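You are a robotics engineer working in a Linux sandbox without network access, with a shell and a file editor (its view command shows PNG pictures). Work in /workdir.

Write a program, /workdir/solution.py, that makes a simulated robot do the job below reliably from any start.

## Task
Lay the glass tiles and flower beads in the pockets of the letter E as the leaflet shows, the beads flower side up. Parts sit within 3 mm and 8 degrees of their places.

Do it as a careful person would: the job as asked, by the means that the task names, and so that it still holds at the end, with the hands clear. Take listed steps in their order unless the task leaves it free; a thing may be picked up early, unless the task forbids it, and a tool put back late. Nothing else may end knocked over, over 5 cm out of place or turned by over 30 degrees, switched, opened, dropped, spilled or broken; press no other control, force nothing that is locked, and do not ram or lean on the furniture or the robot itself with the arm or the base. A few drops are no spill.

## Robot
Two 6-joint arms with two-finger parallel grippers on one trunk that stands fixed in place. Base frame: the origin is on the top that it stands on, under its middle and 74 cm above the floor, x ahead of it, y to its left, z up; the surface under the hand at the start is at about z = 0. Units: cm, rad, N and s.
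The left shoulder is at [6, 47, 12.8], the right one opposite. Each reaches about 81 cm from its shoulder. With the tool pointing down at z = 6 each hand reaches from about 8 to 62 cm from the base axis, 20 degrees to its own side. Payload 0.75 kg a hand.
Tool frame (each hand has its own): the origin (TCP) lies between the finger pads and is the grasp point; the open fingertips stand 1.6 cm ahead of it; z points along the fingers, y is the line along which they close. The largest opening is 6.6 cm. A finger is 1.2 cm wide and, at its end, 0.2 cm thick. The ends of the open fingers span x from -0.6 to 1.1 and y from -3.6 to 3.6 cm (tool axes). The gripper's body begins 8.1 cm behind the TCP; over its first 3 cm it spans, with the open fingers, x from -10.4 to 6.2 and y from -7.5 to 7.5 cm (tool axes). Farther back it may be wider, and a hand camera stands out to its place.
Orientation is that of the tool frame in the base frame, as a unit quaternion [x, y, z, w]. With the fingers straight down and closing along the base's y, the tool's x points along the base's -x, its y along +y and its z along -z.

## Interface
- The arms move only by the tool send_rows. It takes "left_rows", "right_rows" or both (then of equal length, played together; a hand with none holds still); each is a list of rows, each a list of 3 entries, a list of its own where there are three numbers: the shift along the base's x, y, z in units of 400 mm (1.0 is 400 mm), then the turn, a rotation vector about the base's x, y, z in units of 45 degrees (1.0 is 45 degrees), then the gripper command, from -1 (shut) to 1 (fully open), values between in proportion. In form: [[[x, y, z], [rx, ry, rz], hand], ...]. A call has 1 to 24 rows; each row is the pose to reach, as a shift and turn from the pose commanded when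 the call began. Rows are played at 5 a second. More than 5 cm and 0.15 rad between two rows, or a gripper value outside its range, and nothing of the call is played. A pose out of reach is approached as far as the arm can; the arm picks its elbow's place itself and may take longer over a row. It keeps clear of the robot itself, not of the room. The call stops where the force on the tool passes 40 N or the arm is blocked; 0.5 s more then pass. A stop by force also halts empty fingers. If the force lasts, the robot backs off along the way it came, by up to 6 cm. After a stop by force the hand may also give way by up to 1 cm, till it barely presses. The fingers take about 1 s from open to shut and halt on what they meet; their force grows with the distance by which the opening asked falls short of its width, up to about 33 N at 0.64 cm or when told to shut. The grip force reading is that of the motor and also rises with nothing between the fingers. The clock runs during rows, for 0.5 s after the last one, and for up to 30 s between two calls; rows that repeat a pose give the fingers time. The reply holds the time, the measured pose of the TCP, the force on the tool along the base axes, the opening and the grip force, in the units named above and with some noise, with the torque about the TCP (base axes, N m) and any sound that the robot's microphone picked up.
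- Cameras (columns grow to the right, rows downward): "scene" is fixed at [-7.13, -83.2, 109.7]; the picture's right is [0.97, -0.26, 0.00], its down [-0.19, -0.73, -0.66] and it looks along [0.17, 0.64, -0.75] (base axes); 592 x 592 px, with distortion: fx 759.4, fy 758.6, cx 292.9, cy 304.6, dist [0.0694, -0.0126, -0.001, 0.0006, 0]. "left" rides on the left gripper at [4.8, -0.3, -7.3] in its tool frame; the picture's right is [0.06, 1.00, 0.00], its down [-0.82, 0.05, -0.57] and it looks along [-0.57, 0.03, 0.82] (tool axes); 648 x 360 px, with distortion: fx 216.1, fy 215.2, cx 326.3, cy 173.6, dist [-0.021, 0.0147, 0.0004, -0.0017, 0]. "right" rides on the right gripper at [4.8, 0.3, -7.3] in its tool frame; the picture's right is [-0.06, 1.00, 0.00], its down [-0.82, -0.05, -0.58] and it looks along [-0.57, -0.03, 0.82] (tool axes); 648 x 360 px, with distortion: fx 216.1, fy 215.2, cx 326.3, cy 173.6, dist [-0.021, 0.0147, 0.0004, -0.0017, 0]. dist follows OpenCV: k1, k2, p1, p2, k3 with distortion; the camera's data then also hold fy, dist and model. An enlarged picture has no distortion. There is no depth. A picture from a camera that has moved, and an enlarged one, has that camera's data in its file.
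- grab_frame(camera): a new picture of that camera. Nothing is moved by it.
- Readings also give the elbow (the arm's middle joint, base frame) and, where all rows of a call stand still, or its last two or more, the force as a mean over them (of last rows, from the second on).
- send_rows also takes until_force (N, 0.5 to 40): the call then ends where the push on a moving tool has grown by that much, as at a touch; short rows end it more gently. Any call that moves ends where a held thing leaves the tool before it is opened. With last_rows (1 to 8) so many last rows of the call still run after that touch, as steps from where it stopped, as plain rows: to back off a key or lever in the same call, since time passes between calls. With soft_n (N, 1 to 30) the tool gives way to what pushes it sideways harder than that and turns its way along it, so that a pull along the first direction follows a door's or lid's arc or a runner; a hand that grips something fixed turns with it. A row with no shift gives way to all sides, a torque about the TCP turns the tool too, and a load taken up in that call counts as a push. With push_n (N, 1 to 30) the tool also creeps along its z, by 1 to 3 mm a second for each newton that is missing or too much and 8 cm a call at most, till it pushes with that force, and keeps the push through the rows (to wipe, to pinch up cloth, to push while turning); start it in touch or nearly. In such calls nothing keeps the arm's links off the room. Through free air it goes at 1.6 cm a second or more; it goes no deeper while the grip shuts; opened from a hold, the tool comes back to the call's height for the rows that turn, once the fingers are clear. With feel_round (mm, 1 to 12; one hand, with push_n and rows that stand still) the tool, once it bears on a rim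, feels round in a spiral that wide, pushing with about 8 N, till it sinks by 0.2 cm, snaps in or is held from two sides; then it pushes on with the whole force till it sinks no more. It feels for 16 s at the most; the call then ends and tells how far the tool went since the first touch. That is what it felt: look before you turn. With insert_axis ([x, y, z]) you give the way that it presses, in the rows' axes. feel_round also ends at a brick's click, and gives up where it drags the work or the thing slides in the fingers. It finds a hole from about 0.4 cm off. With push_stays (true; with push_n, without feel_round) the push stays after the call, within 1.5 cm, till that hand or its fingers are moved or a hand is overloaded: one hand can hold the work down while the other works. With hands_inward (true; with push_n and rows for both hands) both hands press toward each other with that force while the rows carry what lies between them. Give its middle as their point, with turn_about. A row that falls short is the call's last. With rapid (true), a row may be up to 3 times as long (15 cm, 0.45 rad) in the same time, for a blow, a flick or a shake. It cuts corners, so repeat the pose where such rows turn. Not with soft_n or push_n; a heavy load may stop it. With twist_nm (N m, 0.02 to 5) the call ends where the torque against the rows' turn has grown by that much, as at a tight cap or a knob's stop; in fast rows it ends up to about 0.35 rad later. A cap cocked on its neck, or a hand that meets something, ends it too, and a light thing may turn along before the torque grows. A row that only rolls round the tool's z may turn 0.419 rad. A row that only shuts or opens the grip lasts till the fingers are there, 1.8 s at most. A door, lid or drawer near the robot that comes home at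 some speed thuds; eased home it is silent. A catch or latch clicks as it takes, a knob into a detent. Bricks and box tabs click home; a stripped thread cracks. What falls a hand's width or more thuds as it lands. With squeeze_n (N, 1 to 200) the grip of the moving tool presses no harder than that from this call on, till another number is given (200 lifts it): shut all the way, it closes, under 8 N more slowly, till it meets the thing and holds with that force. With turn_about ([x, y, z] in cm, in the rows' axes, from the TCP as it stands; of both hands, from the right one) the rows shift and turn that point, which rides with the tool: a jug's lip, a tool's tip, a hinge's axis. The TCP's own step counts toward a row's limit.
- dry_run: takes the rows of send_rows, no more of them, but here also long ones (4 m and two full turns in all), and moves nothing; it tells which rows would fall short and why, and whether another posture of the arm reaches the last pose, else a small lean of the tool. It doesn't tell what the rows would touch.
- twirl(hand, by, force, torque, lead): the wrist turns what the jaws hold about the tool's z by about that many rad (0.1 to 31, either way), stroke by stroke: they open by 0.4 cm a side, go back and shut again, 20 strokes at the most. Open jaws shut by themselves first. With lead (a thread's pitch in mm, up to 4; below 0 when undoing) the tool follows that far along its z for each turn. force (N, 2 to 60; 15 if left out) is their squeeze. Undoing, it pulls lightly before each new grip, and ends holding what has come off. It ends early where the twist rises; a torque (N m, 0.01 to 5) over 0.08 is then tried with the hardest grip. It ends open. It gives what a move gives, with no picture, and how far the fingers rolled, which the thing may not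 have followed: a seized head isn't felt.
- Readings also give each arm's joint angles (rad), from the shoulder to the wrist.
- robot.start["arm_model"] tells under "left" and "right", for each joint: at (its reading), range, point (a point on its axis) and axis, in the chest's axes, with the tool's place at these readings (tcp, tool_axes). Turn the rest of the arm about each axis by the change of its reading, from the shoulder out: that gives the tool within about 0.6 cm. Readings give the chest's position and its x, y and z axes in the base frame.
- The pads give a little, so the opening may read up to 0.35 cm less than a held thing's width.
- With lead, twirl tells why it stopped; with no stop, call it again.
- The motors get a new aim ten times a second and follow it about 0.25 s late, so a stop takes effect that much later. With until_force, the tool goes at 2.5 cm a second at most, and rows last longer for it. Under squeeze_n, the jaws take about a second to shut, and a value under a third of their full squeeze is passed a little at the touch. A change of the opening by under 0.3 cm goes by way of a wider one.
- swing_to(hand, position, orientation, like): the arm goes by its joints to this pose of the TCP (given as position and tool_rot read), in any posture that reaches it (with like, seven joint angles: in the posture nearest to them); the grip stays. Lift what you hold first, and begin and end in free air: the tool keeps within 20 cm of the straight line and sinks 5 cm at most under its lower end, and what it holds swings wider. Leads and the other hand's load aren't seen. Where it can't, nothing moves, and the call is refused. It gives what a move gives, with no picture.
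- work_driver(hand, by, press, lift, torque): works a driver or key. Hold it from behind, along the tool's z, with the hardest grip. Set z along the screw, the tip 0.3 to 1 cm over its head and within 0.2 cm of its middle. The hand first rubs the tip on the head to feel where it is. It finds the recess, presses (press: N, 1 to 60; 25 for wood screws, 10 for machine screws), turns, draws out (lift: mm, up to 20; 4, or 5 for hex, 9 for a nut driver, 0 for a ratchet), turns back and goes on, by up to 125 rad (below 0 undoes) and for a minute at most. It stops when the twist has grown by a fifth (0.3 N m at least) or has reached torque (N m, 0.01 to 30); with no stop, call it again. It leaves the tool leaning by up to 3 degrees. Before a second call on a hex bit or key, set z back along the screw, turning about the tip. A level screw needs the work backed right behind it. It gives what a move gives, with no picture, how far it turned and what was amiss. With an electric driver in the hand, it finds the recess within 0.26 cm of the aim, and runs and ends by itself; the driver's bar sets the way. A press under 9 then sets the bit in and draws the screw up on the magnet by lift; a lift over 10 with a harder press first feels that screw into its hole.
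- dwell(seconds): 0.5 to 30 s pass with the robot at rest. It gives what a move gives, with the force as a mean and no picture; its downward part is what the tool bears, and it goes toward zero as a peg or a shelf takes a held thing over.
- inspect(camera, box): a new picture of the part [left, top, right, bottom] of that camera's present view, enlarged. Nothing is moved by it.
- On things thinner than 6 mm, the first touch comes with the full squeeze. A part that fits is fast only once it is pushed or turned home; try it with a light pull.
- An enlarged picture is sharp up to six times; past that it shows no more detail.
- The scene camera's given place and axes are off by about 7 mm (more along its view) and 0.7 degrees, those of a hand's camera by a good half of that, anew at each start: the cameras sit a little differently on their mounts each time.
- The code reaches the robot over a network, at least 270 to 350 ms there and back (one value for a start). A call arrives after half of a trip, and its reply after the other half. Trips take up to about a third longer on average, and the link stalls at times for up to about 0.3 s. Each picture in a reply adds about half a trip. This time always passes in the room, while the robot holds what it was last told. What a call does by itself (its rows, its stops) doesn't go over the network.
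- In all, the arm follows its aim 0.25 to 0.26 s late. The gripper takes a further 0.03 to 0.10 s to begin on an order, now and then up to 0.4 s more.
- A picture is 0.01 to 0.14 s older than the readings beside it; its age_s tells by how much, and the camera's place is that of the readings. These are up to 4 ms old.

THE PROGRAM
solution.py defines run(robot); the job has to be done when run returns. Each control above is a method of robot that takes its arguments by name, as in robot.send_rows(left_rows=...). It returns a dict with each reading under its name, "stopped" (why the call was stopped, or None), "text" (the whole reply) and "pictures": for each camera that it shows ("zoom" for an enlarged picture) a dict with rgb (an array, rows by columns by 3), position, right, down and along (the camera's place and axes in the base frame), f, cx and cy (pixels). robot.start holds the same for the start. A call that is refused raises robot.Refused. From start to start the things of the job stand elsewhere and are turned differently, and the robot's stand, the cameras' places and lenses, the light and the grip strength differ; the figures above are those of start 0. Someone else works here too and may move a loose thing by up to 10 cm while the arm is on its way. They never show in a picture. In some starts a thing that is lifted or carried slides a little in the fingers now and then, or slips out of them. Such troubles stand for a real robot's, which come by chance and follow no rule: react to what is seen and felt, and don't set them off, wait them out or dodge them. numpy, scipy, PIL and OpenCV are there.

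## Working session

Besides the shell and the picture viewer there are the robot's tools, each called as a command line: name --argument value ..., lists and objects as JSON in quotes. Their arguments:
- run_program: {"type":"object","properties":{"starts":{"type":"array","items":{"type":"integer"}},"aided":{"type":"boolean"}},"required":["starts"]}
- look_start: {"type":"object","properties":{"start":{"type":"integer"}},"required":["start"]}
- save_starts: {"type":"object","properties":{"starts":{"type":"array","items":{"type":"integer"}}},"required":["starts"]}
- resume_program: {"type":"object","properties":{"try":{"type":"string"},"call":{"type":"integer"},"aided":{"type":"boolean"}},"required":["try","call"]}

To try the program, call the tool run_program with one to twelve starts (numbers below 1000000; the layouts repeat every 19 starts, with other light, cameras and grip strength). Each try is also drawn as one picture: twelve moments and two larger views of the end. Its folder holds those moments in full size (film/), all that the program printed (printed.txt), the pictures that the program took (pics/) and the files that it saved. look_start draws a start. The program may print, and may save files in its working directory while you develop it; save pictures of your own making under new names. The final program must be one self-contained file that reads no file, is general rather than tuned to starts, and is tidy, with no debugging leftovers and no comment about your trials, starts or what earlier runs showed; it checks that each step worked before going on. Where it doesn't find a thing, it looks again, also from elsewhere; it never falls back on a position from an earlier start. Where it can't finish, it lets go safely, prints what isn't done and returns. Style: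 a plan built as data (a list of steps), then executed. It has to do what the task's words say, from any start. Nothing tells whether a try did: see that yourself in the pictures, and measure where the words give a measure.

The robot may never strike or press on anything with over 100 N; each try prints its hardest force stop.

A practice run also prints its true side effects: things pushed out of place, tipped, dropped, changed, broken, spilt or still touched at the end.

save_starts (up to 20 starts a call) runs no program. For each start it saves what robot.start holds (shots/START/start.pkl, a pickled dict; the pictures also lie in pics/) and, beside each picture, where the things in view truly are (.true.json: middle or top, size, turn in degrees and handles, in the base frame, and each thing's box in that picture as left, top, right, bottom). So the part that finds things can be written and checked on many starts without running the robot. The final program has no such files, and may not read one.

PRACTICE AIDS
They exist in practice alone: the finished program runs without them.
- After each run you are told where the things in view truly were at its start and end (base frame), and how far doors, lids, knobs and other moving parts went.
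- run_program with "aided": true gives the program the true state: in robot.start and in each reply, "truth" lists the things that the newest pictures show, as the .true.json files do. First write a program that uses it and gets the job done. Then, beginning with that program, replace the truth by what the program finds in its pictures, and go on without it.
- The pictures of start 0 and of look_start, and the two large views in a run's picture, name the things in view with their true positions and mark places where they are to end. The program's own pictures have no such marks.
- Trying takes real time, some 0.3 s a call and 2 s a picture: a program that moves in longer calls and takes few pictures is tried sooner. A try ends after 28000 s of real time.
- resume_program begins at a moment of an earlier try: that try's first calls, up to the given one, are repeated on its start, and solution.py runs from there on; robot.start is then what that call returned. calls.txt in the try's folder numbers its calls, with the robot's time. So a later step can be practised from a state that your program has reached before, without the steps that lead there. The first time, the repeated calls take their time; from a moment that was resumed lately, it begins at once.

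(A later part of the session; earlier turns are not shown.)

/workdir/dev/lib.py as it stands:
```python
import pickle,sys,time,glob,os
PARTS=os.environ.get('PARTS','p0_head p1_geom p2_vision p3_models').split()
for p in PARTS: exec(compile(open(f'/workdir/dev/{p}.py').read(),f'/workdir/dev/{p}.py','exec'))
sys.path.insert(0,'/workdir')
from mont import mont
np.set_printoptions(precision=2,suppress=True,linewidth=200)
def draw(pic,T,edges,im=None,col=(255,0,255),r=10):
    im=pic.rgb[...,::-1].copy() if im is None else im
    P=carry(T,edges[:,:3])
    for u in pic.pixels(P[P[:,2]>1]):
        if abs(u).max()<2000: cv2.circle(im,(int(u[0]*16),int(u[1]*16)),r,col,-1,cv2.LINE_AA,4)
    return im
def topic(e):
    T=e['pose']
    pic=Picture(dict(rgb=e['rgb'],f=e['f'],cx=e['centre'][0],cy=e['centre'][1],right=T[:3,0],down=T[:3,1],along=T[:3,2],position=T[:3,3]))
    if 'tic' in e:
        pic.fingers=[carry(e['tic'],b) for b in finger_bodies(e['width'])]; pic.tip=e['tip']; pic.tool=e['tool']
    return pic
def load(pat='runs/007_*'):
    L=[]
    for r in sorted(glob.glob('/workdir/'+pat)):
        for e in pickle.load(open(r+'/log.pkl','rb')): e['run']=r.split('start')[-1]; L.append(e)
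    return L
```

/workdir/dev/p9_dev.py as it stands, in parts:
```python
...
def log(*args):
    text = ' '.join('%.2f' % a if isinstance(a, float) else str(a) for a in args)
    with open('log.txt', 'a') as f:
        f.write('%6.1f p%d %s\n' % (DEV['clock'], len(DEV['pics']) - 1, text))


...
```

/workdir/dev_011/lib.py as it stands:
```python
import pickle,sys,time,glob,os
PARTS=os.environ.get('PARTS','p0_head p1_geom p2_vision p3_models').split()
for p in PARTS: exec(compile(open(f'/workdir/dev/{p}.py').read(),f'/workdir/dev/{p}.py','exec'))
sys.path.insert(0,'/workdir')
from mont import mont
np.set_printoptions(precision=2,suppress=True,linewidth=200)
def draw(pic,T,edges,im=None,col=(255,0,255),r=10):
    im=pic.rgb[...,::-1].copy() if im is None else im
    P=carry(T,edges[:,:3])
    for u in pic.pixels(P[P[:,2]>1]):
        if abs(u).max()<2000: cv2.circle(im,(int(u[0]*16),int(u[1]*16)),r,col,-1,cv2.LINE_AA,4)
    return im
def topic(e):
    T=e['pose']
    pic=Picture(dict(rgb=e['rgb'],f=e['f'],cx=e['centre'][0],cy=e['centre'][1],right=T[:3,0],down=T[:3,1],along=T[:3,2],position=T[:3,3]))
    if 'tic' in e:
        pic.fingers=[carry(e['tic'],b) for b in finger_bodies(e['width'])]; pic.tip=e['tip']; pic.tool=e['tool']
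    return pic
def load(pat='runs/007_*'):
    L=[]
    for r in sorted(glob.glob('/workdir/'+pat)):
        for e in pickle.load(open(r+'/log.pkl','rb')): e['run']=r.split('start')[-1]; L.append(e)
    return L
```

```bash
cd /workdir && sed -n 280,345p dev/p6_job.py; cat dev/inject.py; cat dev/show.py; cat rep.py; cat build.py
```

```text
    def picks(self, part):
        period = part.shape.period if part.measured else np.pi / 4
        return holds(self.arms, part.pose, period, self.table.obstacles(but=part))

    def drops(self, pocket):
        return holds(self.arms, self.table.seat(pocket), shape_of(COLOURS[pocket]).period, self.table.obstacles(letter=False))

    def choose(self, pocket):
        """The loose part for this pocket that leaves the best ones for the other pockets of its colour."""
        colour = COLOURS[pocket]
        if not self.promising(colour):
            self.search(colour)
        parts = [part for part in self.table.loose if part.colour == colour]
        pockets = [pocket] + [p for p in COLOURS if COLOURS[p] == colour and p != pocket and p not in self.table.filled]
        picks, drops = [self.picks(part) for part in parts], [self.drops(p) for p in pockets]
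        costs = np.array([[effort(pick, drop) + 3 * part.failures for part, pick in zip(parts, picks)] for drop in drops])
        log('choose', pocket, colour, costs.round(1).tolist())  # DEV
        costs[0] -= 2 * NO_WAY
        return parts[linear_sum_assignment(costs)[1][0]]

    def ways(self, part, pocket):
        """The holds on a part, the best first, each with whether it serves the pocket too."""
        picks, drops = self.picks(part), self.drops(pocket)
        direct = [(cost, pick, True) for cost, pick, _ in pairs(picks, drops)]
        relayed = [(pick.cost + RELAY_COST + (drops[0].cost if drops else 0), pick, False) for pick in picks]
        ways = {}
        for _, pick, serves in sorted(direct + relayed, key=lambda way: way[0]):
            ways.setdefault(id(pick), (pick, serves))
        return list(ways.values())

    # handling

    def fetch(self, pocket):
        """Choose a part for a pocket, look at it closely and pick it up."""
        if self.lost:
            self.find_lost()
        part = next((part for part in self.table.loose if part.astray), None) or self.choose(pocket)
        if part.astray and part.colour == COLOURS[pocket] and self.table.holds(pocket, part.pose):
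            self.table.loose.remove(part)
            return self.table.filled.append(pocket)
        part.failures += 1
        ways = self.ways(part, pocket)
        if not part.measured:
            pic = self.view([ways[0][0].arm] if ways else self.arms, part.pose[:3, 3] + [0, 0, 0.6], 8)
            self.note_parts(pic)
            if part not in self.table.loose:
                self.last_place = part.pose[:3, 3]
                return
            self.measure(pic, part, 1.0)
            if part.colour != COLOURS[pocket]:
                return
            ways = self.ways(part, pocket)
        for hold, serves in ways[:8]:
            hold.arm.opening = hold.opening
            if self.go(hold.arm, shift(z=2.4) @ hold.tip):
                self.reach_round(part, hold)
                return self.lift(part, hold.arm, serves and not part.astray)
        raise Trouble('the part is out of reach')

    def reach_round(self, part, hold):
        """Lower the fingers round a part, looking as they go down. If they rest on something, they are narrowed."""
        arm = hold.arm
        log('pick', arm.side, part.colour, part.pose[:3, 3], arm.polar(hold.tip), hold.cost, hold.opening)  # DEV
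        part.pose = turned_like(part.pose, yaw_of(hold.tip), part.shape.period)
        self.measure(arm.look(CLOSE_BOX), part, 0.9)
# practice only: let parts fall or hang on the rim
rng = np.random.default_rng(int(abs(time.time() * 1000)) % 2 ** 31)
INJ = dict(done=set(), mode=None)
_insert, _send, _sight = Job.insert, Arm.send, Job.sight_pocket
def let_fall(arm):
    for g in (2 * 3.0 / 6.6 - 1, -1):
        arm.reading = arm.robot.send_rows(**{arm.side + '_rows': [[[0, 0, 0], [0, 0, 0], g]] * 2})
    arm.width = arm.reading[arm.side + '_grip_width']
    log('NOTE INJECT', INJ['mode'], arm.tip()[:3, 3], arm.width); INJ['mode'] = None
def insert(self, pocket):
    if pocket not in INJ['done']:
        INJ['done'].add(pocket); INJ['mode'] = rng.choice(MODES)
    return _insert(self, pocket)
def send(self, aims, touching=False):
    if INJ['mode'] == 'transit' and len(aims) > 4:
        _send(self, aims[:rng.integers(2, len(aims))], touching); let_fall(self); raise Trouble('injected slip')
    return _send(self, aims, touching)
def sight(self, pocket, doubt):
    seat, miss = _sight(self, pocket, doubt); arm = self.load.arm if self.load else None
    if INJ['mode'] == 'over':
        a = rng.uniform(0, 6.3); arm.step(self.bringing(seat @ shift(*rng.uniform(0, 1.5) * rot_z(a)[:2, 0]), 2.0)); let_fall(arm); raise Trouble('injected slip')
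    if INJ['mode'] == 'rim' and miss[2] < 1.1:
        a = rng.uniform(0, 6.3); arm.step(self.bringing(seat @ shift(*rng.uniform(0.2, 0.45) * rot_z(a)[:2, 0]), 0.6, turn=False))
        log('NOTE INJECT rim'); INJ['mode'] = None
        self.release(2.9); self.table.filled.append(pocket); self.confirm(pocket, arm.look(WIDE_BOX)); raise Trouble('injection passed the check')
    return seat, miss
MODES = ['transit', 'over', 'rim', 'rim']
Job.insert, Arm.send, Job.sight_pocket = insert, send, sight
# usage: show.py RUN cols scale idx...   (overlay of the program's knowledge when the picture was taken)
import os
os.environ['PARTS']='p0_head p1_geom p2_vision p3_models p3b_parts p4_arm p5_table'
exec(open('/workdir/dev/lib.py').read())
def log(*a): pass
def runpics(run):
    d=glob.glob(f'/workdir/runs/{run}')[0]
    L=pickle.load(open(d+'/log.pkl','rb')); F=sorted(glob.glob(d+'/pics/*zoom.png'),key=lambda f:int(os.path.basename(f).split('_')[0]))
    return L,F
def getpic(L,F,k):
    e=dict(L[k]); e['rgb']=cv2.imread(F[k])[...,::-1]; pic=topic(e); pic.width=e.get('width'); return e,pic
if __name__=='__main__':
    L,F=runpics(sys.argv[1]); ims=[]
    for k in sys.argv[4:]:
        raw=k.endswith('r'); k=int(k.rstrip('r'))
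        e,pic=getpic(L,F,k); im=pic.rgb[...,::-1].copy()
        if not raw:
            if e['letter'] is not None:
                T=inv(pic.pose)@e['letter']; draw(pic,T,letter_edges(T,e['filled']),im)
            for c,P,m in e['loose']:
                T=inv(pic.pose)@P; draw(pic,T,shape_of(c).outline(T),im,(0,255,255) if m else (255,255,0),8)
        cv2.putText(im,'%d t%.0f'%(k,e['clock']),(3,16),0,0.6,(0,0,255),2); ims.append(im)
    mont(ims,'/workdir/pics/v.png',int(sys.argv[2]),float(sys.argv[3]))
import sys,glob,re,numpy as np
for d in sorted(glob.glob(f'/workdir/runs/{sys.argv[1]}*')):
    L=open(d+'/log.txt').read().splitlines(); print('##',d.split('/')[-1],'seated',sum('SEATED' in l for l in L),'miss',sum('MISS' in l for l in L),'held',sum(' held ' in l for l in L),L[-1][:40]); step=''
    for l in L:
        if '=====' in l: step=l.split('=====')[1].replace(' lay a ','').replace(' part in pocket','')
        if re.search(r'TROUBLE|SHORT|no route|set down|Traceback|NOTE'+(sys.argv[2] if len(sys.argv)>2 else ''),l): print('  ',step,'|',' '.join(l.split())[:150])
import sys,re
final='final' in sys.argv
parts='p0_head p1_geom p2_vision p3_models p3b_parts p4_arm p5_table p6_job'.split()
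text='\n\n\n'.join(open(f'/workdir/dev/{p}.py').read().strip('\n') for p in parts)+'\n'
if final:
    text=''.join(l for l in text.splitlines(True) if not l.rstrip().endswith('# DEV'))
else:
    text+=open('/workdir/dev/p9_dev.py').read()
    for a in sys.argv[1:]:
        if a.endswith('.py'): text+='\n'+open(a).read()
compile(text,'solution.py','exec')
open('/workdir/solution.py','w').write(text)
print(len(text.splitlines()),'lines')
```

```bash
cd /workdir && ls runs | tail -20; ls runs/014_start2 | head; grep -n -E "p(3[89]|4[0-9]|5[0-9]) " runs/014_start2/log.txt | cut -c1-200
```

```text
008_start1
008_start4
009_start1
009_start4
010_start1
010_start4
011_start0
011_start1
011_start12
011_start3
011_start4
011_start7
012_start0
012_start12
012_start4
013_start4
014_start0
014_start12
014_start2
014_start6
calls.txt
film
film.png
log.pkl
log.txt
pics
printed.txt
solution.py
159: 127.2 p38   still 2.07 1.00 0.93 [-0.96  0.   -0.01  0.03 -0.05 -0.07]
160: 127.2 p39   held 2.07 0.93 0.92 [-0.    0.    0.    0.01  0.   -0.09]
161: 127.2 p39   grip height [-1.   -0.   -4.88 -0.18 55.09  0.1 ]
162: 127.2 p39   letter 125 0.81 [-0.98  0.61 -1.01  0.16 -0.25 -0.05]
163: 127.2 p39   MISS [ 1.08  0.24  9.33 -0.25 -1.62 -0.33] [0.9, 4.1, 9.1]
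164: 129.7 p39    step [-1.89 -0.33 -8.36]  touch
165: 129.7 p40   still 2.07 0.93 0.81 [-0.9  -0.   -0.01 -0.06 -0.05  0.17]
166: 129.7 p41   held 2.07 0.90 0.89 [ 0.11 -0.   -0.01 -0.04 -0.04 -0.02]
167: 129.7 p41   grip height [-0.94 -0.   -4.98 -0.22 55.06  0.1 ]
168: 129.7 p41   letter 119 0.76 [-0.74  0.92 -1.25  0.17 -0.26 -0.01]
169: 129.7 p41   MISS [ 1.14  0.08  9.36 -0.6  -2.41 -0.33] [3.6, -4.2, 16.4]
170: 132.3 p41    step [-1.75  0.05 -9.92]  touch
171: 132.3 p42   still 2.07 0.86 0.73 [-0.63 -0.   -0.01 -0.04 -0.04  0.12]
172: 132.3 p43   held 2.07 0.90 0.87 [ 0.09 -0.    0.    0.01 -0.02 -0.05]
173: 132.3 p43   grip height [-0.88 -0.   -5.05 -0.23 55.03  0.05]
174: 132.3 p43   letter 124 0.79 [-1.08  0.77 -1.27  0.16 -0.24  0.06]
175: 132.3 p43   MISS [ 1.24 -0.26  9.38 -0.45 -2.36 -0.49] [-1.4, 7.6, 14.5]
176: 134.8 p43    step [-1.71  0.18 -2.33]  
177: 134.8 p44   still 2.07 0.93 0.89 [-1.13  0.   -0.01  0.03 -0.06 -0.09]
178: 134.8 p45   held 2.07 0.93 0.90 [ 0.1  -0.   -0.   -0.01 -0.03 -0.04]
179: 134.8 p45   grip height [-0.83 -0.   -5.14 -0.26 55.    0.01]
180: 134.8 p45   letter 125 0.81 [-1.36  0.34 -1.2   0.17 -0.26 -0.07]
181: 134.8 p45   MISS [ 1.36 -0.33  9.33 -0.32 -1.71 -0.38] [0.7, 6.8, 8.3]
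182: 137.3 p45    step [-2.09 -0.05 -8.72]  touch
183: 137.3 p46   still 2.07 0.93 0.81 [-0.88 -0.   -0.01 -0.05 -0.05  0.13]
184: 137.3 p47   held 2.07 0.93 0.91 [ 0.16 -0.   -0.    0.01 -0.05 -0.15]
185: 137.3 p47   grip height [-0.74 -0.   -5.27 -0.32 54.95 -0.13]
186: 137.3 p47   letter 119 0.77 [-1.09  0.66 -1.26  0.17 -0.27 -0.04]
187: 137.3 p47   MISS [ 1.5  -0.22  9.35 -0.58 -2.39 -0.37] [3.8, -5.5, 13.6]
188: 140.0 p47    step [-1.47 -0.39 -2.23]  
189: 140.0 p48   still 2.07 1.00 0.92 [-1.11 -0.   -0.01  0.   -0.06 -0.01]
190: 140.0 p49   held 2.07 0.93 0.90 [ 0.08 -0.   -0.    0.02 -0.02 -0.08]
191: 140.0 p49   grip height [-0.7  -0.   -5.34 -0.34 54.93 -0.22]
192: 140.0 p49   letter 124 0.80 [-1.65 -0.02 -1.23  0.18 -0.26 -0.  ]
193: 140.0 p49   MISS [ 1.57 -0.25  9.34 -0.22 -2.01 -0.45] [0.4, 5.0, 9.3]
194: 142.4 p49    step [-1.85 -0.54 -2.07]  
195: 142.4 p50   still 2.07 1.00 0.91 [-0.89  0.   -0.01  0.02 -0.05 -0.06]
196: 142.4 p51   held 2.07 0.90 0.86 [ 0.04 -0.    0.    0.01 -0.01 -0.04]
197: 142.4 p51   grip height [-0.67 -0.   -5.37 -0.36 54.91 -0.26]
198: 142.4 p51   letter 125 0.81 [-1.33  0.54 -1.07  0.18 -0.24  0.09]
199: 142.4 p51   MISS [ 1.58 -0.1   9.34 -0.33 -2.   -0.45] [8.2, -8.0, 10.2]
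200: 144.8 p51    step [-1.04 -0.82 -2.05]  
201: 144.8 p52   still 2.07 0.93 0.79 [-0.55  0.   -0.    0.02 -0.03 -0.06]
202: 144.8 p53   held 2.07 0.93 0.89 [-0.08  0.    0.01 -0.04  0.03 -0.04]
203: 144.8 p53   grip height [-0.71 -0.   -5.3  -0.41 54.95 -0.28]
204: 144.8 p53   letter 124 0.80 [-1.61 -0.31 -1.18  0.18 -0.25  0.12]
205: 144.8 p53   MISS [ 1.5   0.18  9.38 -0.49 -2.28 -0.49] [8.3, -7.9, 11.3]
206: 147.3 p53    step [-1.62 -0.52 -2.21]  
207: 147.3 p53 TROUBLE the part does not go into its pocket
208: 149.2 p53 SHORT [ 3.69 -0.14  0.14 -0.01  0.01  0.04] None clock: 149.2
217: 149.2 p53 set down [16. 12.  0.] 3.44 [36.43 -1.28  0.61 -1.69  0.79] 0.17
218: 160.9 p53    went left [36.75 -1.23  4.49 -1.74  0.79] 33 [-2.29 -0.23 -8.93]
219: 160.9 p54   still 2.07 0.47 0.19 [ 1.12  0.    0.01 -0.03  0.06  0.07]
220: 160.9 p55   held 2.07 0.23 0.10 [-0.08  0.    0.05  0.    0.05 -0.01]
221: 160.9 p55 NOTE poor hold
222: 160.9 p55   grip height [-0.71 -0.   -5.3  -0.41 54.95 -0.28]
223: 164.7 p55    went left [36.43 -1.28  2.11 -1.69  0.79] 5 [-1.88  0.59 -6.04]
224: 166.0 p55    step [ 0.22 -0.39  0.15] turn 
225: 167.3 p55    step [ 1.11  2.23 -5.31]  touch
226: 168.6 p55    step [ 1.22  2.76 -7.3 ]  touch
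227: 168.6 p55   put [15.88 11.72  0.72]
228: 172.0 p55    step [ 0.96 -0.59  4.27]  
229: 172.0 p55 choose (0, 2) green [[3.0, 2.9, 2.3], [0.7, 0.7, 0.6], [0.4, 0.4, 0.0], [0.1, 0.1, 0.3]]
230: 176.9 p55    went left [37.87 -1.29  8.   -0.01  0.  ] 16 [ 0.06 -1.56 -2.74]
231: 176.9 p56   part green green [0.88 0.84 0.55 0.45] [-1.86 -1.1  -0.51 -0.03  0.19 10.82] at [16.27 11.84 -0.05] 0.22
232: 180.4 p56    went left [36.62 -1.29  3.12 -0.1   0.38] 6 [-0.09  0.33 -6.55]
233: 180.4 p56 pick left green [16.27 11.84 -0.05] [36.62 -1.29  0.72 -0.1   0.38] 0.76 3.70
234: 180.4 p57   part green green [0.98 0.9 ] [-0.5   0.15  0.36  0.04 -0.33  0.3 ] at [16.27 11.89 -0.02] 0.17
235: 182.6 p57    step [-0.62 -0.89 -1.33] turn 
236: 183.8 p57    step [-0.51 -1.37  0.52]  
237: 183.8 p58   part green green [0.95 0.9 ] [-0.12  0.37  0.2  -0.04 -0.21 -0.16] at [16.31 11.91  0.  ] 0.23
238: 183.8 p58   grip miss [ 0.17  1.18 -0.72]
239: 186.1 p58   shut 2.09 [-1.26 -0.   -7.11 -0.   21.85 -0.  ]
240: 187.8 p58    step [3.32 1.53 1.01]  
241: 187.8 p59   held 2.09 0.95 0.86 [ 0.3   0.1   0.74  0.07  0.12 -0.11]
242: 187.8 p59   grip height [-0.71  0.1  -6.53  0.05 21.97 -0.12]
243: 192.6 p59    went left [63.58 -0.82  4.88 -0.58  0.38] 14 [-1.6   1.02  0.34]
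244: 192.6 p59 drop (0, 2) [63.58 -0.82  2.68 -0.58  0.38] 0.76 3.70
```

```bash
cd /workdir && sed -n 1,158p runs/014_start2/log.txt | cut -c1-170 | tail -100
```

```text
  48.9 p10 ===== lay a green part in pocket (0, 0)
  48.9 p10 choose (0, 0) green [[6.6, 3.3, 0.9, 6.6], [3.5, 3.2, 2.6, 3.2], [0.7, 0.7, 0.7, 0.7], [0.5, 0.5, 0.0, 0.6], [0.1, 0.1, 0.1, 0.1]]
  55.3 p10    went right [25.  0. 24.  0.  0.] 16 [ -4.34  -4.51 -12.41]
  60.2 p10    went left [53.18 -1.22  8.   -0.01  0.  ] 17 [ 3.68 -4.63  2.55]
  60.2 p11   part green green [0.88 0.83 0.52 0.46] [ -1.71  -1.2   -0.68   0.02   0.12 -33.4 ] at [23.42 -1.94 -0.07] 0.21
  63.8 p11    went left [51.94 -1.23  3.04  0.65  0.21] 7 [ -4.39   1.96 -10.4 ]
  63.8 p11 pick left green [23.42 -1.94 -0.07] [51.94 -1.23  0.64  0.65  0.21] 0.41 3.70
  63.8 p12   part green green [1.   0.95] [-0.49  0.44  0.51 -0.05 -0.01  0.18] at [23.4  -1.88 -0.02] 0.22
  65.9 p12    step [ 1.12  0.08 -0.32] turn 
  67.2 p12    step [1.2  0.12 0.18]  
  67.2 p13   part green green [0.98 0.91] [-0.13  0.2  -0.08 -0.09 -0.16 -0.05] at [23.4  -1.85 -0.02] 0.13
  67.2 p13   grip miss [-1.2  -0.36 -0.1 ]
  69.4 p13   shut 2.09 [-0.77 -0.   -7.14 -0.   11.66 -0.  ]
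  71.1 p13    step [-0.21  1.25  0.28]  
  71.1 p14   held 2.09 0.99 0.89 [ 0.11  0.06  0.16 -0.29 -0.11  0.13]
  71.1 p14   grip height [-0.63  0.06 -7.01 -0.28 11.56  0.16]
  75.5 p14    went left [59.17 -0.76  4.95 -0.65  0.2 ] 11 [-0.8   2.38 -8.48]
  75.5 p14 drop (0, 0) [59.17 -0.76  2.75 -0.65  0.2 ] 0.24 3.70
  75.5 p15   still 2.09 0.94 0.81 [-0.15 -0.03 -0.01 -0.04  0.16  0.14]
  75.5 p15   letter 213 1.00 [ 0.77  0.13  0.04  0.15 -0.06  0.03]
  75.5 p15   MISS [ 1.72  0.28 30.17 -1.93  0.12  0.06] [2.5, -2.2, 3.0]
  77.4 p15    step [2.04 1.08 0.47] turn 
  77.4 p16   still 2.09 0.98 0.85 [-0.16 -0.03 -0.01 -0.01  0.13 -0.23]
  77.4 p16   letter 167 0.99 [-0.14  0.17  0.18  0.18 -0.   -0.01]
  77.4 p16   MISS [ 0.62 -2.12 14.09 -1.26  1.12 -0.33] [11.5, -10.4, -0.4]
  79.3 p16    step [1.78 0.89 1.63]  
  79.3 p17   still 2.09 0.94 0.89 [-0.18 -0.02 -0.01 -0.03  0.12  0.09]
  79.3 p17   letter 137 0.99 [-0.21 -0.01  0.19  0.13 -0.1   0.01]
  79.3 p17   MISS [ 0.7  -1.76  6.28 -0.98  0.99 -0.43] [10.3, -7.8, 0.3]
  81.2 p17    step [1.06 0.2  1.28]  
  81.2 p18   still 2.09 0.98 0.91 [-0.19 -0.02 -0.   -0.03  0.1  -0.07]
  81.2 p18   letter 136 0.98 [-0.32  0.4   0.21  0.14 -0.09  0.01]
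  81.2 p18   MISS [ 0.08 -0.82  6.65 -0.93  0.97 -0.41] [-3.4, 2.0, -1.9]
  83.0 p18    step [-0.05 -0.63  1.03]  touch
  83.0 p19   still 2.09 1.00 0.93 [-0.19 -0.03 -0.01 -0.01  0.14  0.09]
  83.0 p19   letter 109 1.00 [-0.31  0.42  0.29  0.12 -0.15  0.05]
  83.0 p19   MISS [-0.52  0.49  0.36 -0.68  0.83 -0.48] [9.8, -9.5, 1.7]
  87.4 p19    step [-2.09 -0.05 -4.12]  
  87.4 p20   letter 216 1.00 [-0.37 -0.02  0.15  0.17  0.01 -0.  ]
  87.4 p20 SEATED? (0, 0) green 0.96 0.87 [-0.62  0.62  0.    0.    0.01 -0.8 ] 0.15 11.41
  87.4 p20 ===== lay a green part in pocket (0, 2)
  87.4 p20 choose (0, 2) green [[3.5, 3.2, 3.2], [0.7, 0.7, 0.7], [0.5, 0.5, 0.5], [0.1, 0.1, 0.1]]
  91.5 p20    went left [62.99 -1.37  8.   -0.01  0.52] 9 [-2.73  0.    7.73]
  91.5 p21   part green green [0.86 0.82 0.55 0.42] [-1.   -1.53 -0.23  0.02 -0.08 26.15] at [ 18.67 -17.7   -0.02] 0.16
  94.9 p21    went left [65.92 -1.38  3.21  0.26  0.56] 5 [ -2.37   0.35 -12.47]
  94.9 p21 pick left green [ 18.67 -17.7   -0.02] [65.92 -1.38  0.81  0.26  0.56] 1.56 3.70
  94.9 p22   part green green [0.99 0.89] [-0.06 -0.31 -0.25  0.17  0.06 -0.08] at [ 18.64 -17.7   -0.05] 0.16
  97.0 p22    step [ 0.12 -1.53  1.88] turn 
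  98.3 p22    step [ 0.01 -1.32  1.85]  
  99.6 p22    step [-0.18  0.56 -0.48]  
  99.6 p23   part green green [0.98 0.88] [-0.18  0.21 -0.1  -0.08 -0.13 -0.09] at [ 18.65 -17.68  -0.06] 0.02
  99.6 p23   grip miss [ 0.07 -0.81  0.58]
 101.9 p23   shut 2.07 [-5.11 -0.   -7.38 -0.   31.22 -0.  ]
 103.8 p23    step [-0.79  3.12 -5.09]  
 103.8 p24   held 2.07 0.96 0.90 [ 2.27 -0.    4.29 -0.05 23.89  0.49]
 103.8 p24   grip height [-0.94 -0.   -4.89  0.08 55.11  0.5 ]
 108.7 p24    went left [63.97 -0.82  4.61  0.98  0.96] 14 [ -0.99   5.16 -12.29]
 108.7 p24 drop (0, 2) [63.97 -0.82  2.41  0.98  0.96] 0.79 3.70
 108.7 p25   still 2.07 0.86 0.79 [-1.66  0.   -0.01  0.02 -0.09 -0.07]
 108.7 p26   held 2.07 0.86 0.81 [-0.07  0.   -0.07  0.02 -0.02 -0.01]
 108.7 p26   grip height [-1.04 -0.   -4.87  0.09 55.09  0.48]
 108.7 p26   letter 121 0.93 [-0.52 -0.91 -1.09  0.   -0.26 -0.12]
 108.7 p26   MISS [ 0.33 -5.37 34.59 -0.12 -0.25 -0.73] [0.3, -2.2, 2.3]
 111.4 p26    step [ 0.85 -0.92  0.71] turn 
 111.4 p27   still 2.07 0.86 0.77 [-0.45 -0.   -0.   -0.04 -0.03  0.1 ]
 111.4 p27   letter 130 0.81 [-0.79 -0.01 -1.05  0.17 -0.34 -0.17]
 111.4 p27   MISS [-0.83  0.98 13.13  0.21  0.03 -0.15] [-1.1, 3.3, 3.8]
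 113.3 p27    step [-0.63 -1.97 -2.02]  
 113.3 p28   still 2.07 0.86 0.80 [-0.41 -0.   -0.   -0.01 -0.02  0.02]
 113.3 p28   letter 126 0.83 [-1.24 -0.87 -0.97  0.13 -0.33  0.26]
 113.3 p28   MISS [ 1.4   0.55  9.16  0.39 -0.33 -0.24] [-2.9, 5.7, 4.4]
 115.2 p28    step [-2.17 -1.03 -2.  ]  
 115.2 p29   still 2.07 0.86 0.81 [-0.55 -0.   -0.   -0.03 -0.03  0.08]
 115.2 p30   held 2.07 0.90 0.88 [ 0.01  0.    0.01 -0.05  0.   -0.04]
 115.2 p30   grip height [-1.03 -0.   -4.87  0.03 55.09  0.47]
 115.2 p30   letter 125 0.82 [-0.87  0.44 -1.05  0.16 -0.33 -0.01]
 115.2 p30   MISS [ 1.39  0.33  9.17  0.38 -0.4  -0.11] [-4.9, 9.8, 6.6]
 117.8 p30    step [-2.09 -0.25 -1.98]  
 117.8 p31   still 2.07 0.93 0.88 [-0.41 -0.   -0.   -0.02 -0.02  0.04]
 117.8 p31   letter 124 0.82 [-0.99  0.89 -1.07  0.22 -0.27  0.07]
 117.8 p31   MISS [ 1.12  0.04  9.24  0.   -0.6   0.03] [1.2, -0.9, 5.7]
 119.6 p31    step [-1.6   0.16 -1.98]  
 119.6 p32   still 2.07 0.93 0.89 [-0.6  -0.   -0.01 -0.   -0.03  0.01]
 119.6 p33   held 2.07 0.93 0.91 [ 0.    0.    0.01 -0.04  0.   -0.08]
 119.6 p33   grip height [-1.02 -0.   -4.87 -0.05 55.1   0.42]
 119.6 p33   letter 123 0.80 [-0.6   0.4  -1.14  0.15 -0.28  0.01]
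 119.6 p33   MISS [ 1.17  0.03  9.26 -0.08 -0.85 -0.06] [5.3, -4.6, 5.4]
 122.2 p33    step [-1.63 -0.25 -2.14]  
 122.2 p34   still 2.07 0.93 0.84 [-0.61  0.   -0.01  0.01 -0.03 -0.04]
 122.2 p35   held 2.07 0.90 0.88 [-0.01  0.    0.01  0.01  0.01 -0.14]
 122.2 p35   grip height [-1.02 -0.   -4.85 -0.11 55.1   0.28]
 122.2 p35   letter 120 0.78 [-1.05  0.43 -0.97  0.14 -0.31 -0.08]
 122.2 p35   MISS [ 1.25  0.27  9.24 -0.2  -1.24 -0.02] [6.0, -7.0, 9.2]
 124.8 p35    step [-1.82 -0.44 -1.99]  
 124.8 p36   still 2.07 1.00 0.94 [-1.15  0.   -0.01  0.02 -0.06 -0.07]
 124.8 p37   held 2.07 0.93 0.91 [ 0.04 -0.   -0.    0.01 -0.01 -0.09]
 124.8 p37   grip height [-1.   -0.   -4.88 -0.14 55.09  0.19]
 124.8 p37   letter 126 0.81 [-0.92  0.51 -0.97  0.15 -0.24  0.12]
 124.8 p37   MISS [ 1.12  0.25  9.31 -0.31 -1.63 -0.24] [4.8, -8.0, 10.3]
 127.2 p37    step [-1.9 -0.2 -2. ]  
```

```bash
cd /workdir && python3 dev/show.py 014_start2 3 0.8 21r 22r 23r 24r 25r 28r 54r 55r 56r && ls runs/014_start2/film
```

```text
00_0s.png
01_49s.png
02_95s.png
03_157s.png
04_248s.png
05_393s.png
06_542s.png
07_705s.png
08_869s.png
09_1069s.png
10_1315s.png
11_1607s.png
```

View /workdir/pics/v.png

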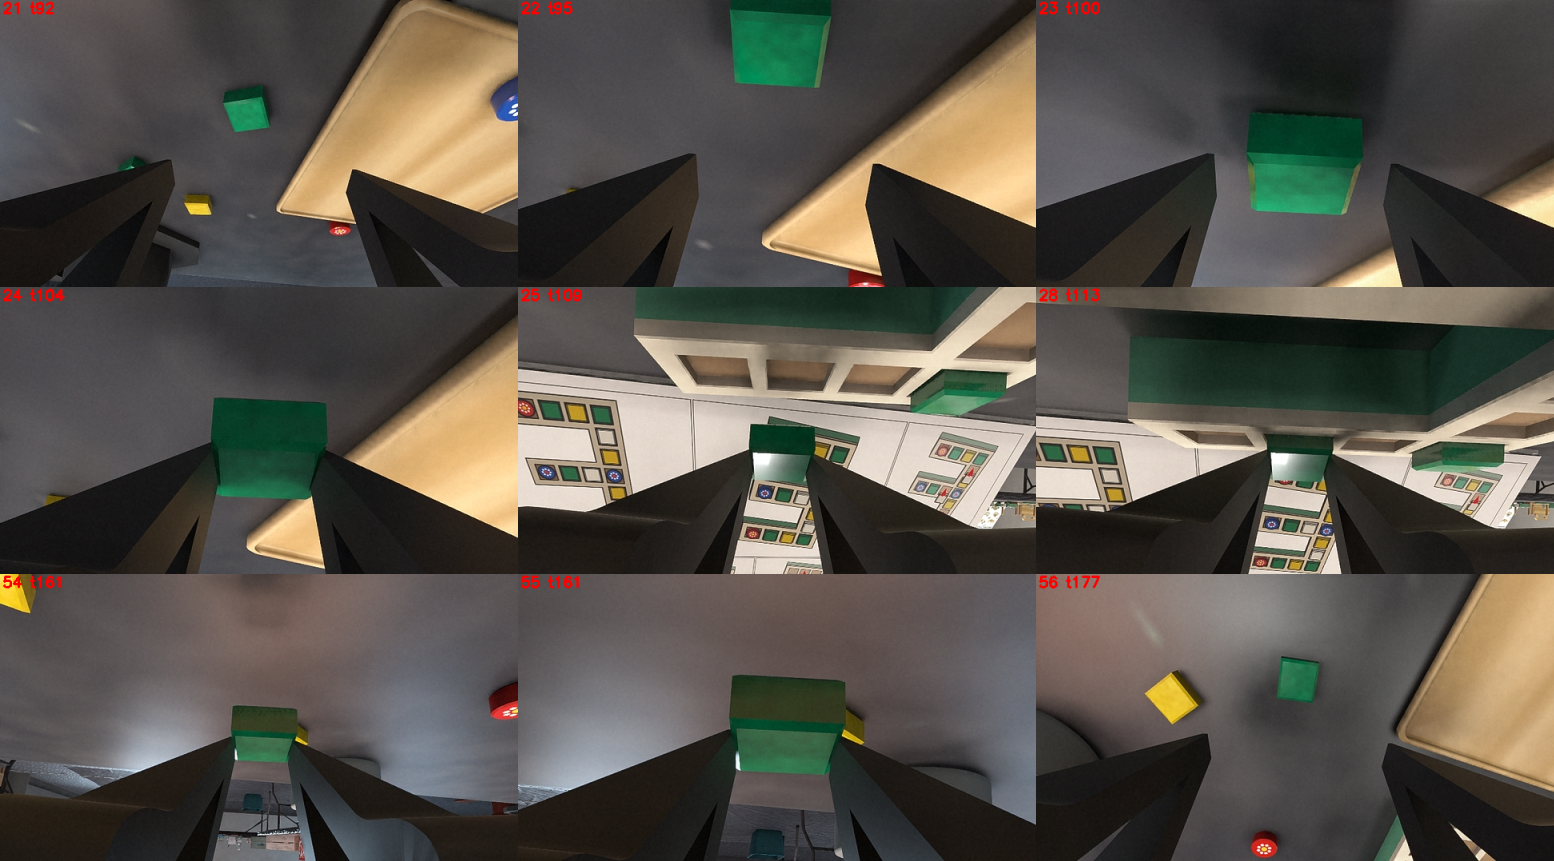

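```bash
cd /workdir && cat > swings.py <<'EOF'
import sys,glob,re,numpy as np
num=lambda s:[float(x) for x in re.findall(r'-?\d+\.?\d*',s)]
for d in sorted(sum([glob.glob(f'/workdir/runs/{a}*') for a in sys.argv[1:]],[])):
    L=open(d+'/log.txt').read().splitlines(); first=False; col=''
    for l in L:
        t=l.split()
        if len(t)>4 and t[2]=='pick': col=t[3]+' '+t[4]
        if '  shut ' in l: shut=num(l.split('shut')[1]); first=True
        if '  held ' in l:
            h=num(l.split('held')[1])
            if abs(h[7])>3 or np.linalg.norm(h[3:6])>1.5 or h[1]<0.55 or (first and abs(shut[5])>25):
                print(d.split('/')[-1],t[1],col,'first' if first else 'later','lean %.0f x %.1f z %.1f'%(shut[5],shut[1],shut[3]),h)
            first=False
EOF
python3 swings.py 014
```

```text
014_start0 p65 left green later lean -21 x 3.3 z -7.0 [2.08, 1.0, 0.95, -0.13, 0.02, -2.94, 0.04, 0.1, 0.33]
014_start12 p155 right red first lean 32 x -4.0 z -6.9 [1.91, 0.91, 0.78, 0.82, 0.04, -0.01, -0.11, -0.64, 0.36]
014_start12 p209 left white first lean 1 x 0.1 z -6.5 [2.08, 0.94, 0.84, 1.13, 0.07, -1.21, -0.26, -0.06, 0.04]
014_start2 p24 left green first lean 31 x -5.1 z -7.4 [2.07, 0.96, 0.9, 2.27, -0.0, 4.29, -0.05, 23.89, 0.49]
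014_start2 p55 left green later lean 31 x -5.1 z -7.4 [2.07, 0.23, 0.1, -0.08, 0.0, 0.05, 0.0, 0.05, -0.01]
014_start2 p127 left yellow later lean -1 x -1.4 z -6.2 [2.09, 0.99, 0.93, 0.34, 0.01, -2.14, 0.03, -2.19, 0.18]
014_start2 p143 right yellow first lean 0 x -0.1 z -6.2 [2.09, 0.84, 0.78, 0.57, 0.01, 1.64, 0.1, 0.41, 0.02]
014_start2 p157 left blue first lean -1 x -0.6 z -5.8 [1.98, 0.87, 0.83, 0.63, 0.12, 1.86, -0.01, 0.62, 0.01]
014_start2 p180 right red first lean 21 x -3.0 z -7.0 [1.94, 0.9, 0.76, -2.47, -0.02, -0.63, 0.13, 0.4, 0.14]
014_start2 p224 right red first lean 0 x -2.3 z -6.3 [2.38, 0.46, 0.33, -5.65, -0.13, 3.88, -0.05, 43.9, -0.61]
014_start2 p226 right red later lean 0 x -2.3 z -6.3 [2.38, 0.45, 0.33, -0.03, -0.11, 0.1, -0.04, 0.33, -0.09]
014_start2 p314 left white first lean 2 x -3.2 z -8.2 [2.09, 0.97, 0.82, -3.01, -0.04, 4.53, 0.43, -7.97, -0.87]
014_start2 p409 right red later lean 0 x -0.6 z -5.6 [1.98, 0.88, 0.79, -0.45, -0.09, 0.75, 0.53, 4.11, -0.25]
014_start2 p423 right red later lean 0 x -0.6 z -5.6 [1.96, 0.52, 0.38, -0.11, -0.18, -0.24, -0.11, 0.87, 1.98]
014_start2 p425 right red later lean 0 x -0.6 z -5.6 [1.96, 0.52, 0.41, -0.31, 0.21, -1.12, 0.13, 2.79, 0.83]
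014_start6 p18 right green later lean 0 x -1.0 z -5.2 [2.08, 0.81, 0.72, -0.01, -0.0, -1.88, 0.06, -1.03, -0.16]
014_start6 p47 left green first lean 0 x 0.1 z -6.8 [2.08, 0.85, 0.77, 0.76, 0.16, 1.32, -0.09, -0.17, -0.1]
014_start6 p146 left red later lean 22 x -1.7 z -8.1 [1.9, 0.88, 0.82, -2.0, -0.12, 0.5, -0.36, 11.83, 0.07]
```

```bash
cd /workdir && awk '{p=substr($2,2)+0} p>=186 && p<=215' runs/014_start2/log.txt | grep -E "^ *[0-9.]+ p[0-9]+" | cut -c1-190
```

```text
 601.2 p186   still 1.94 0.90 0.80 [-0.16 -0.01  0.   -0.01 -0.01  0.01]
 601.2 p186   letter 64 0.97 [-0.17 -0.25 -0.27 -0.18  0.21  0.03]
 601.2 p186   MISS [ 0.68 -0.34  8.17 -0.09  0.53 -0.08] [-6.0, -4.7, -1.3]
 603.1 p186    step [0.16 0.63 0.03]  touch
 603.1 p187   still 1.94 0.99 0.85 [-0.19 -0.02  0.   -0.01  0.03  0.05]
 603.1 p187   letter 48 0.92 [-0.36 -0.39 -0.15 -0.19  0.18  0.06]
 603.1 p187   MISS [-0.06 -0.21  0.97 -0.12  0.33 -0.2 ] [4.0, 3.4, 0.9]
 606.9 p187    step [ -3.38  -1.82 -11.16]  
 606.9 p188   letter 69 0.95 [-0.99  0.42 -1.64  0.1   0.21  0.08]
 606.9 p188 SEATED? (0, 3) red 0.77 0.68 [ 1.64 -0.72 -0.   -0.    0.    0.  ] 0.95 -0.16
 606.9 p188 ===== lay a red part in pocket (6, 3)
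 606.9 p188 choose (6, 3) red [[0.1]]
 610.9 p188    went right [30.77  0.56  8.   -0.    0.  ] 8 [-2.84 -1.88 -5.37]
 610.9 p189   part red red [0.52 0.43 0.66 0.65] [-1.42 -0.92 -1.06 -0.14  0.16  0.  ] at [ 31.69 -31.19  -0.11] 0.95
 614.0 p189    went right [30.15  0.55  2.91  0.15  0.  ] 4 [-0.53 -1.79 -4.78]
 614.0 p189 pick right red [ 31.69 -31.19  -0.11] [30.15  0.55  0.51  0.15  0.  ] 0.01 3.70
 614.0 p190   part red red [0.83 0.74] [ 0.48  0.24 -0.39 -0.09 -0.31 -0.  ] at [ 31.71 -31.14  -0.14] 0.97
 616.1 p190    step [ 1.22 -0.33 -0.09] turn 
 617.4 p190    step [-0.8 -1.5 -2.9]  
 618.6 p190    step [-1.12 -1.72 -2.79]  
 618.6 p191   part red red [0.87 0.75] [ 0.15  0.16 -0.11  0.23 -0.73  0.  ] at [ 31.71 -31.12  -0.16] 0.96
 618.6 p191   grip miss [1.1  1.5  2.89]
 620.5 p191    step [-1.41 -1.91 -2.57]  
 621.8 p191    step [-1.84 -2.21 -2.48]  
 621.8 p192   part red red [0.79 0.73] [-0.08 -0.31 -0.03  0.1  -0.8   0.  ] at [ 31.72 -31.15  -0.16] 0.96
 621.8 p192   grip miss [1.69 2.5  2.51]
 621.8 p192 NOTE second descent
 623.9 p192    step [4.07 3.17 6.72]  
 625.2 p192    step [1.11 2.01 1.23]  
 626.5 p192    step [0.1  0.62 0.26]  
 628.0 p192    step [ 0.08  0.07 -2.78]  
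 629.2 p192    step [-1.42 -0.95 -3.07]  
 629.2 p193   part red red [0.81 0.73] [-3.2  -1.28  0.05  0.07 -0.88  0.  ] at [ 31.56 -31.45  -0.15] 0.95
 629.2 p193   grip miss [3.03 4.   3.02]
 631.1 p193    step [-3.56 -4.24 -3.  ]  
 632.4 p193    step [-3.59 -4.1  -3.  ]  
 632.4 p194   part red red [0.87 0.75] [-0.02 -0.16  0.01  0.16 -0.61  0.  ] at [ 31.57 -31.47  -0.15] 0.96
 632.4 p194   grip miss [3.5  4.23 2.98]
 632.4 p194 NOTE second descent
 632.4 p194 TROUBLE the fingers do not get round the part
 634.9 p194    step [6.71 7.41 9.83]  
 634.9 p194 choose (6, 3) red [[3.1]]
 637.6 p194    went right [29.91  0.55  2.87  0.21  0.  ] 5 [-1.51  0.04 -3.47]
 637.6 p194 pick right red [ 31.57 -31.47  -0.15] [29.91  0.55  0.47  0.21  0.  ] 0.01 3.70
 637.6 p195   part red red [0.81 0.73] [-3.54 -1.44 -0.16 -0.26 -0.63 -0.  ] at [ 31.41 -31.81  -0.17] 0.96
 639.7 p195    step [0.94 1.04 0.42] turn 
 641.0 p195    step [-0.19 -0.88 -2.98]  
 642.3 p195    step [-2.36 -2.04 -3.04]  
 642.3 p196   part red red [0.84 0.75] [ 0.27  0.14  0.12  0.29 -0.82 -0.  ] at [ 31.42 -31.78  -0.16] 0.96
 642.3 p196   grip miss [2.29 1.75 2.92]
 644.3 p196    step [-2.89 -2.13 -2.93]  
 645.5 p196    step [-2.8  -2.14 -2.82]  
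 645.5 p197   part red red [0.83 0.76] [ 0.2  -0.08 -0.2   0.49 -0.82 -0.  ] at [ 31.44 -31.77  -0.18] 0.96
 645.5 p197   grip miss [2.61 2.04 3.02]
 645.5 p197 NOTE second descent
 647.6 p197    step [4.63 1.88 5.34]  
 648.8 p197    step [-0.35 -0.34 -0.11]  
 650.3 p197    step [-0.24 -0.05 -2.84]  
 651.6 p197    step [-1.36 -0.99 -3.03]  
 651.6 p198   part red red [0.79 0.73] [-1.61 -0.57 -0.1   0.19  0.28 -0.  ] at [ 31.38 -31.93  -0.19] 0.97
 651.6 p198   grip miss [1.95 2.6  3.13]
 653.5 p198    step [-2.75 -2.93 -3.09]  
 654.8 p198    step [-3.07 -2.99 -3.08]  
 654.8 p199   part red red [0.84 0.75] [-0.03 -0.38  0.19  0.19 -0.7   0.  ] at [ 31.41 -31.96  -0.17] 0.96
 654.8 p199   grip miss [2.77 3.24 2.88]
 654.8 p199 NOTE second descent
 654.8 p199 TROUBLE the fingers do not get round the part
 657.3 p199    step [ 7.24  6.13 10.73]  
 657.3 p199 NOTE search red [27 14  0]
 660.6 p199    went right [25.  0. 24.  0.  0.] 9 [-2.14 -2.44  2.01]
 663.8 p199    went left [37.43 -1.   22.   -0.01  0.  ] 9 [ 1.98 -1.77  0.6 ]
 663.8 p201 NOTE search red [27 40  0]
 668.3 p201    went left [20.45 -0.31 22.   -0.02  0.  ] 7 [-0.17 -1.78 -7.36]
 668.3 p202 NOTE search red [ 27 -14   0]
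 671.1 p202    went left [25.  0. 24.  0.  0.] 3 [2.75 0.76 1.66]
 674.3 p202    went right [36.96  1.01 22.   -0.    0.  ] 9 [0.53 2.6  1.41]
 674.3 p203 NOTE search red [ 27 -40   0]
 677.9 p203    went right [19.98  0.33 22.   -0.    0.  ] 7 [-2.05 -0.03 -2.74]
 677.9 p204 NOTE search red [48 14  0]
 680.8 p204    went right [25.  0. 24.  0.  0.] 3 [ 0.56 -0.15  0.54]
 684.0 p204    went left [45.5  -0.66 22.   -0.01  0.26] 9 [ 3.18 -0.42  2.12]
 684.0 p206 NOTE search red [48 40  0]
 688.2 p206    went left [40.89 -0.16 22.   -0.01  0.  ] 6 [ 1.44 -2.62 -2.89]
 688.2 p207 NOTE search red [ 48 -14   0]
 691.2 p207    went left [25.  0. 24.  0.  0.] 4 [-1.63  0.6  -5.41]
 694.5 p207    went right [44.99  0.67 22.   -0.    0.26] 9 [6.52 2.09 5.33]
 694.5 p208 NOTE search red [ 48 -40   0]
 697.8 p208    went right [40.42  0.17 22.   -0.    0.  ] 6 [-4.64  1.11 -7.21]
 697.8 p209 NOTE search red [ 5 14  0]
 700.9 p209    went right [25.  0. 24.  0.  0.] 4 [ 1.27 -2.32 -5.23]
 704.8 p209    went left [31.33 -1.59 22.   -0.01  0.  ] 12 [-1.86 -3.35  0.12]
 704.8 p211 NOTE search red [ 5 40  0]
 708.8 p211    went left [17.33 -1.7  22.   -0.02 -0.52] 4 [ 0.56  1.07 -1.98]
 708.8 p212 NOTE search red [  5 -14   0]
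 713.8 p212    went left [25.  0. 24.  0.  0.] 13 [ 3.75  1.41 -0.31]
 717.7 p212    went right [30.87  1.6  22.   -0.    0.  ] 12 [-2.15  3.28  3.14]
 717.7 p213 NOTE search red [  5 -40   0]
 720.8 p213    went right [16.85  1.72 22.   -0.   -0.52] 4 [ 0.23 -1.41 -4.15]
 720.8 p214 NOTE search red [16.31 31.46  0.  ]
 725.6 p214    went right [25.  0. 24.  0.  0.] 13 [ 1.21 -1.69  5.19]
 728.7 p214    went left [19.36 -0.97 10.   -0.02  0.  ] 8 [-1.44 -2.68 -0.65]
```

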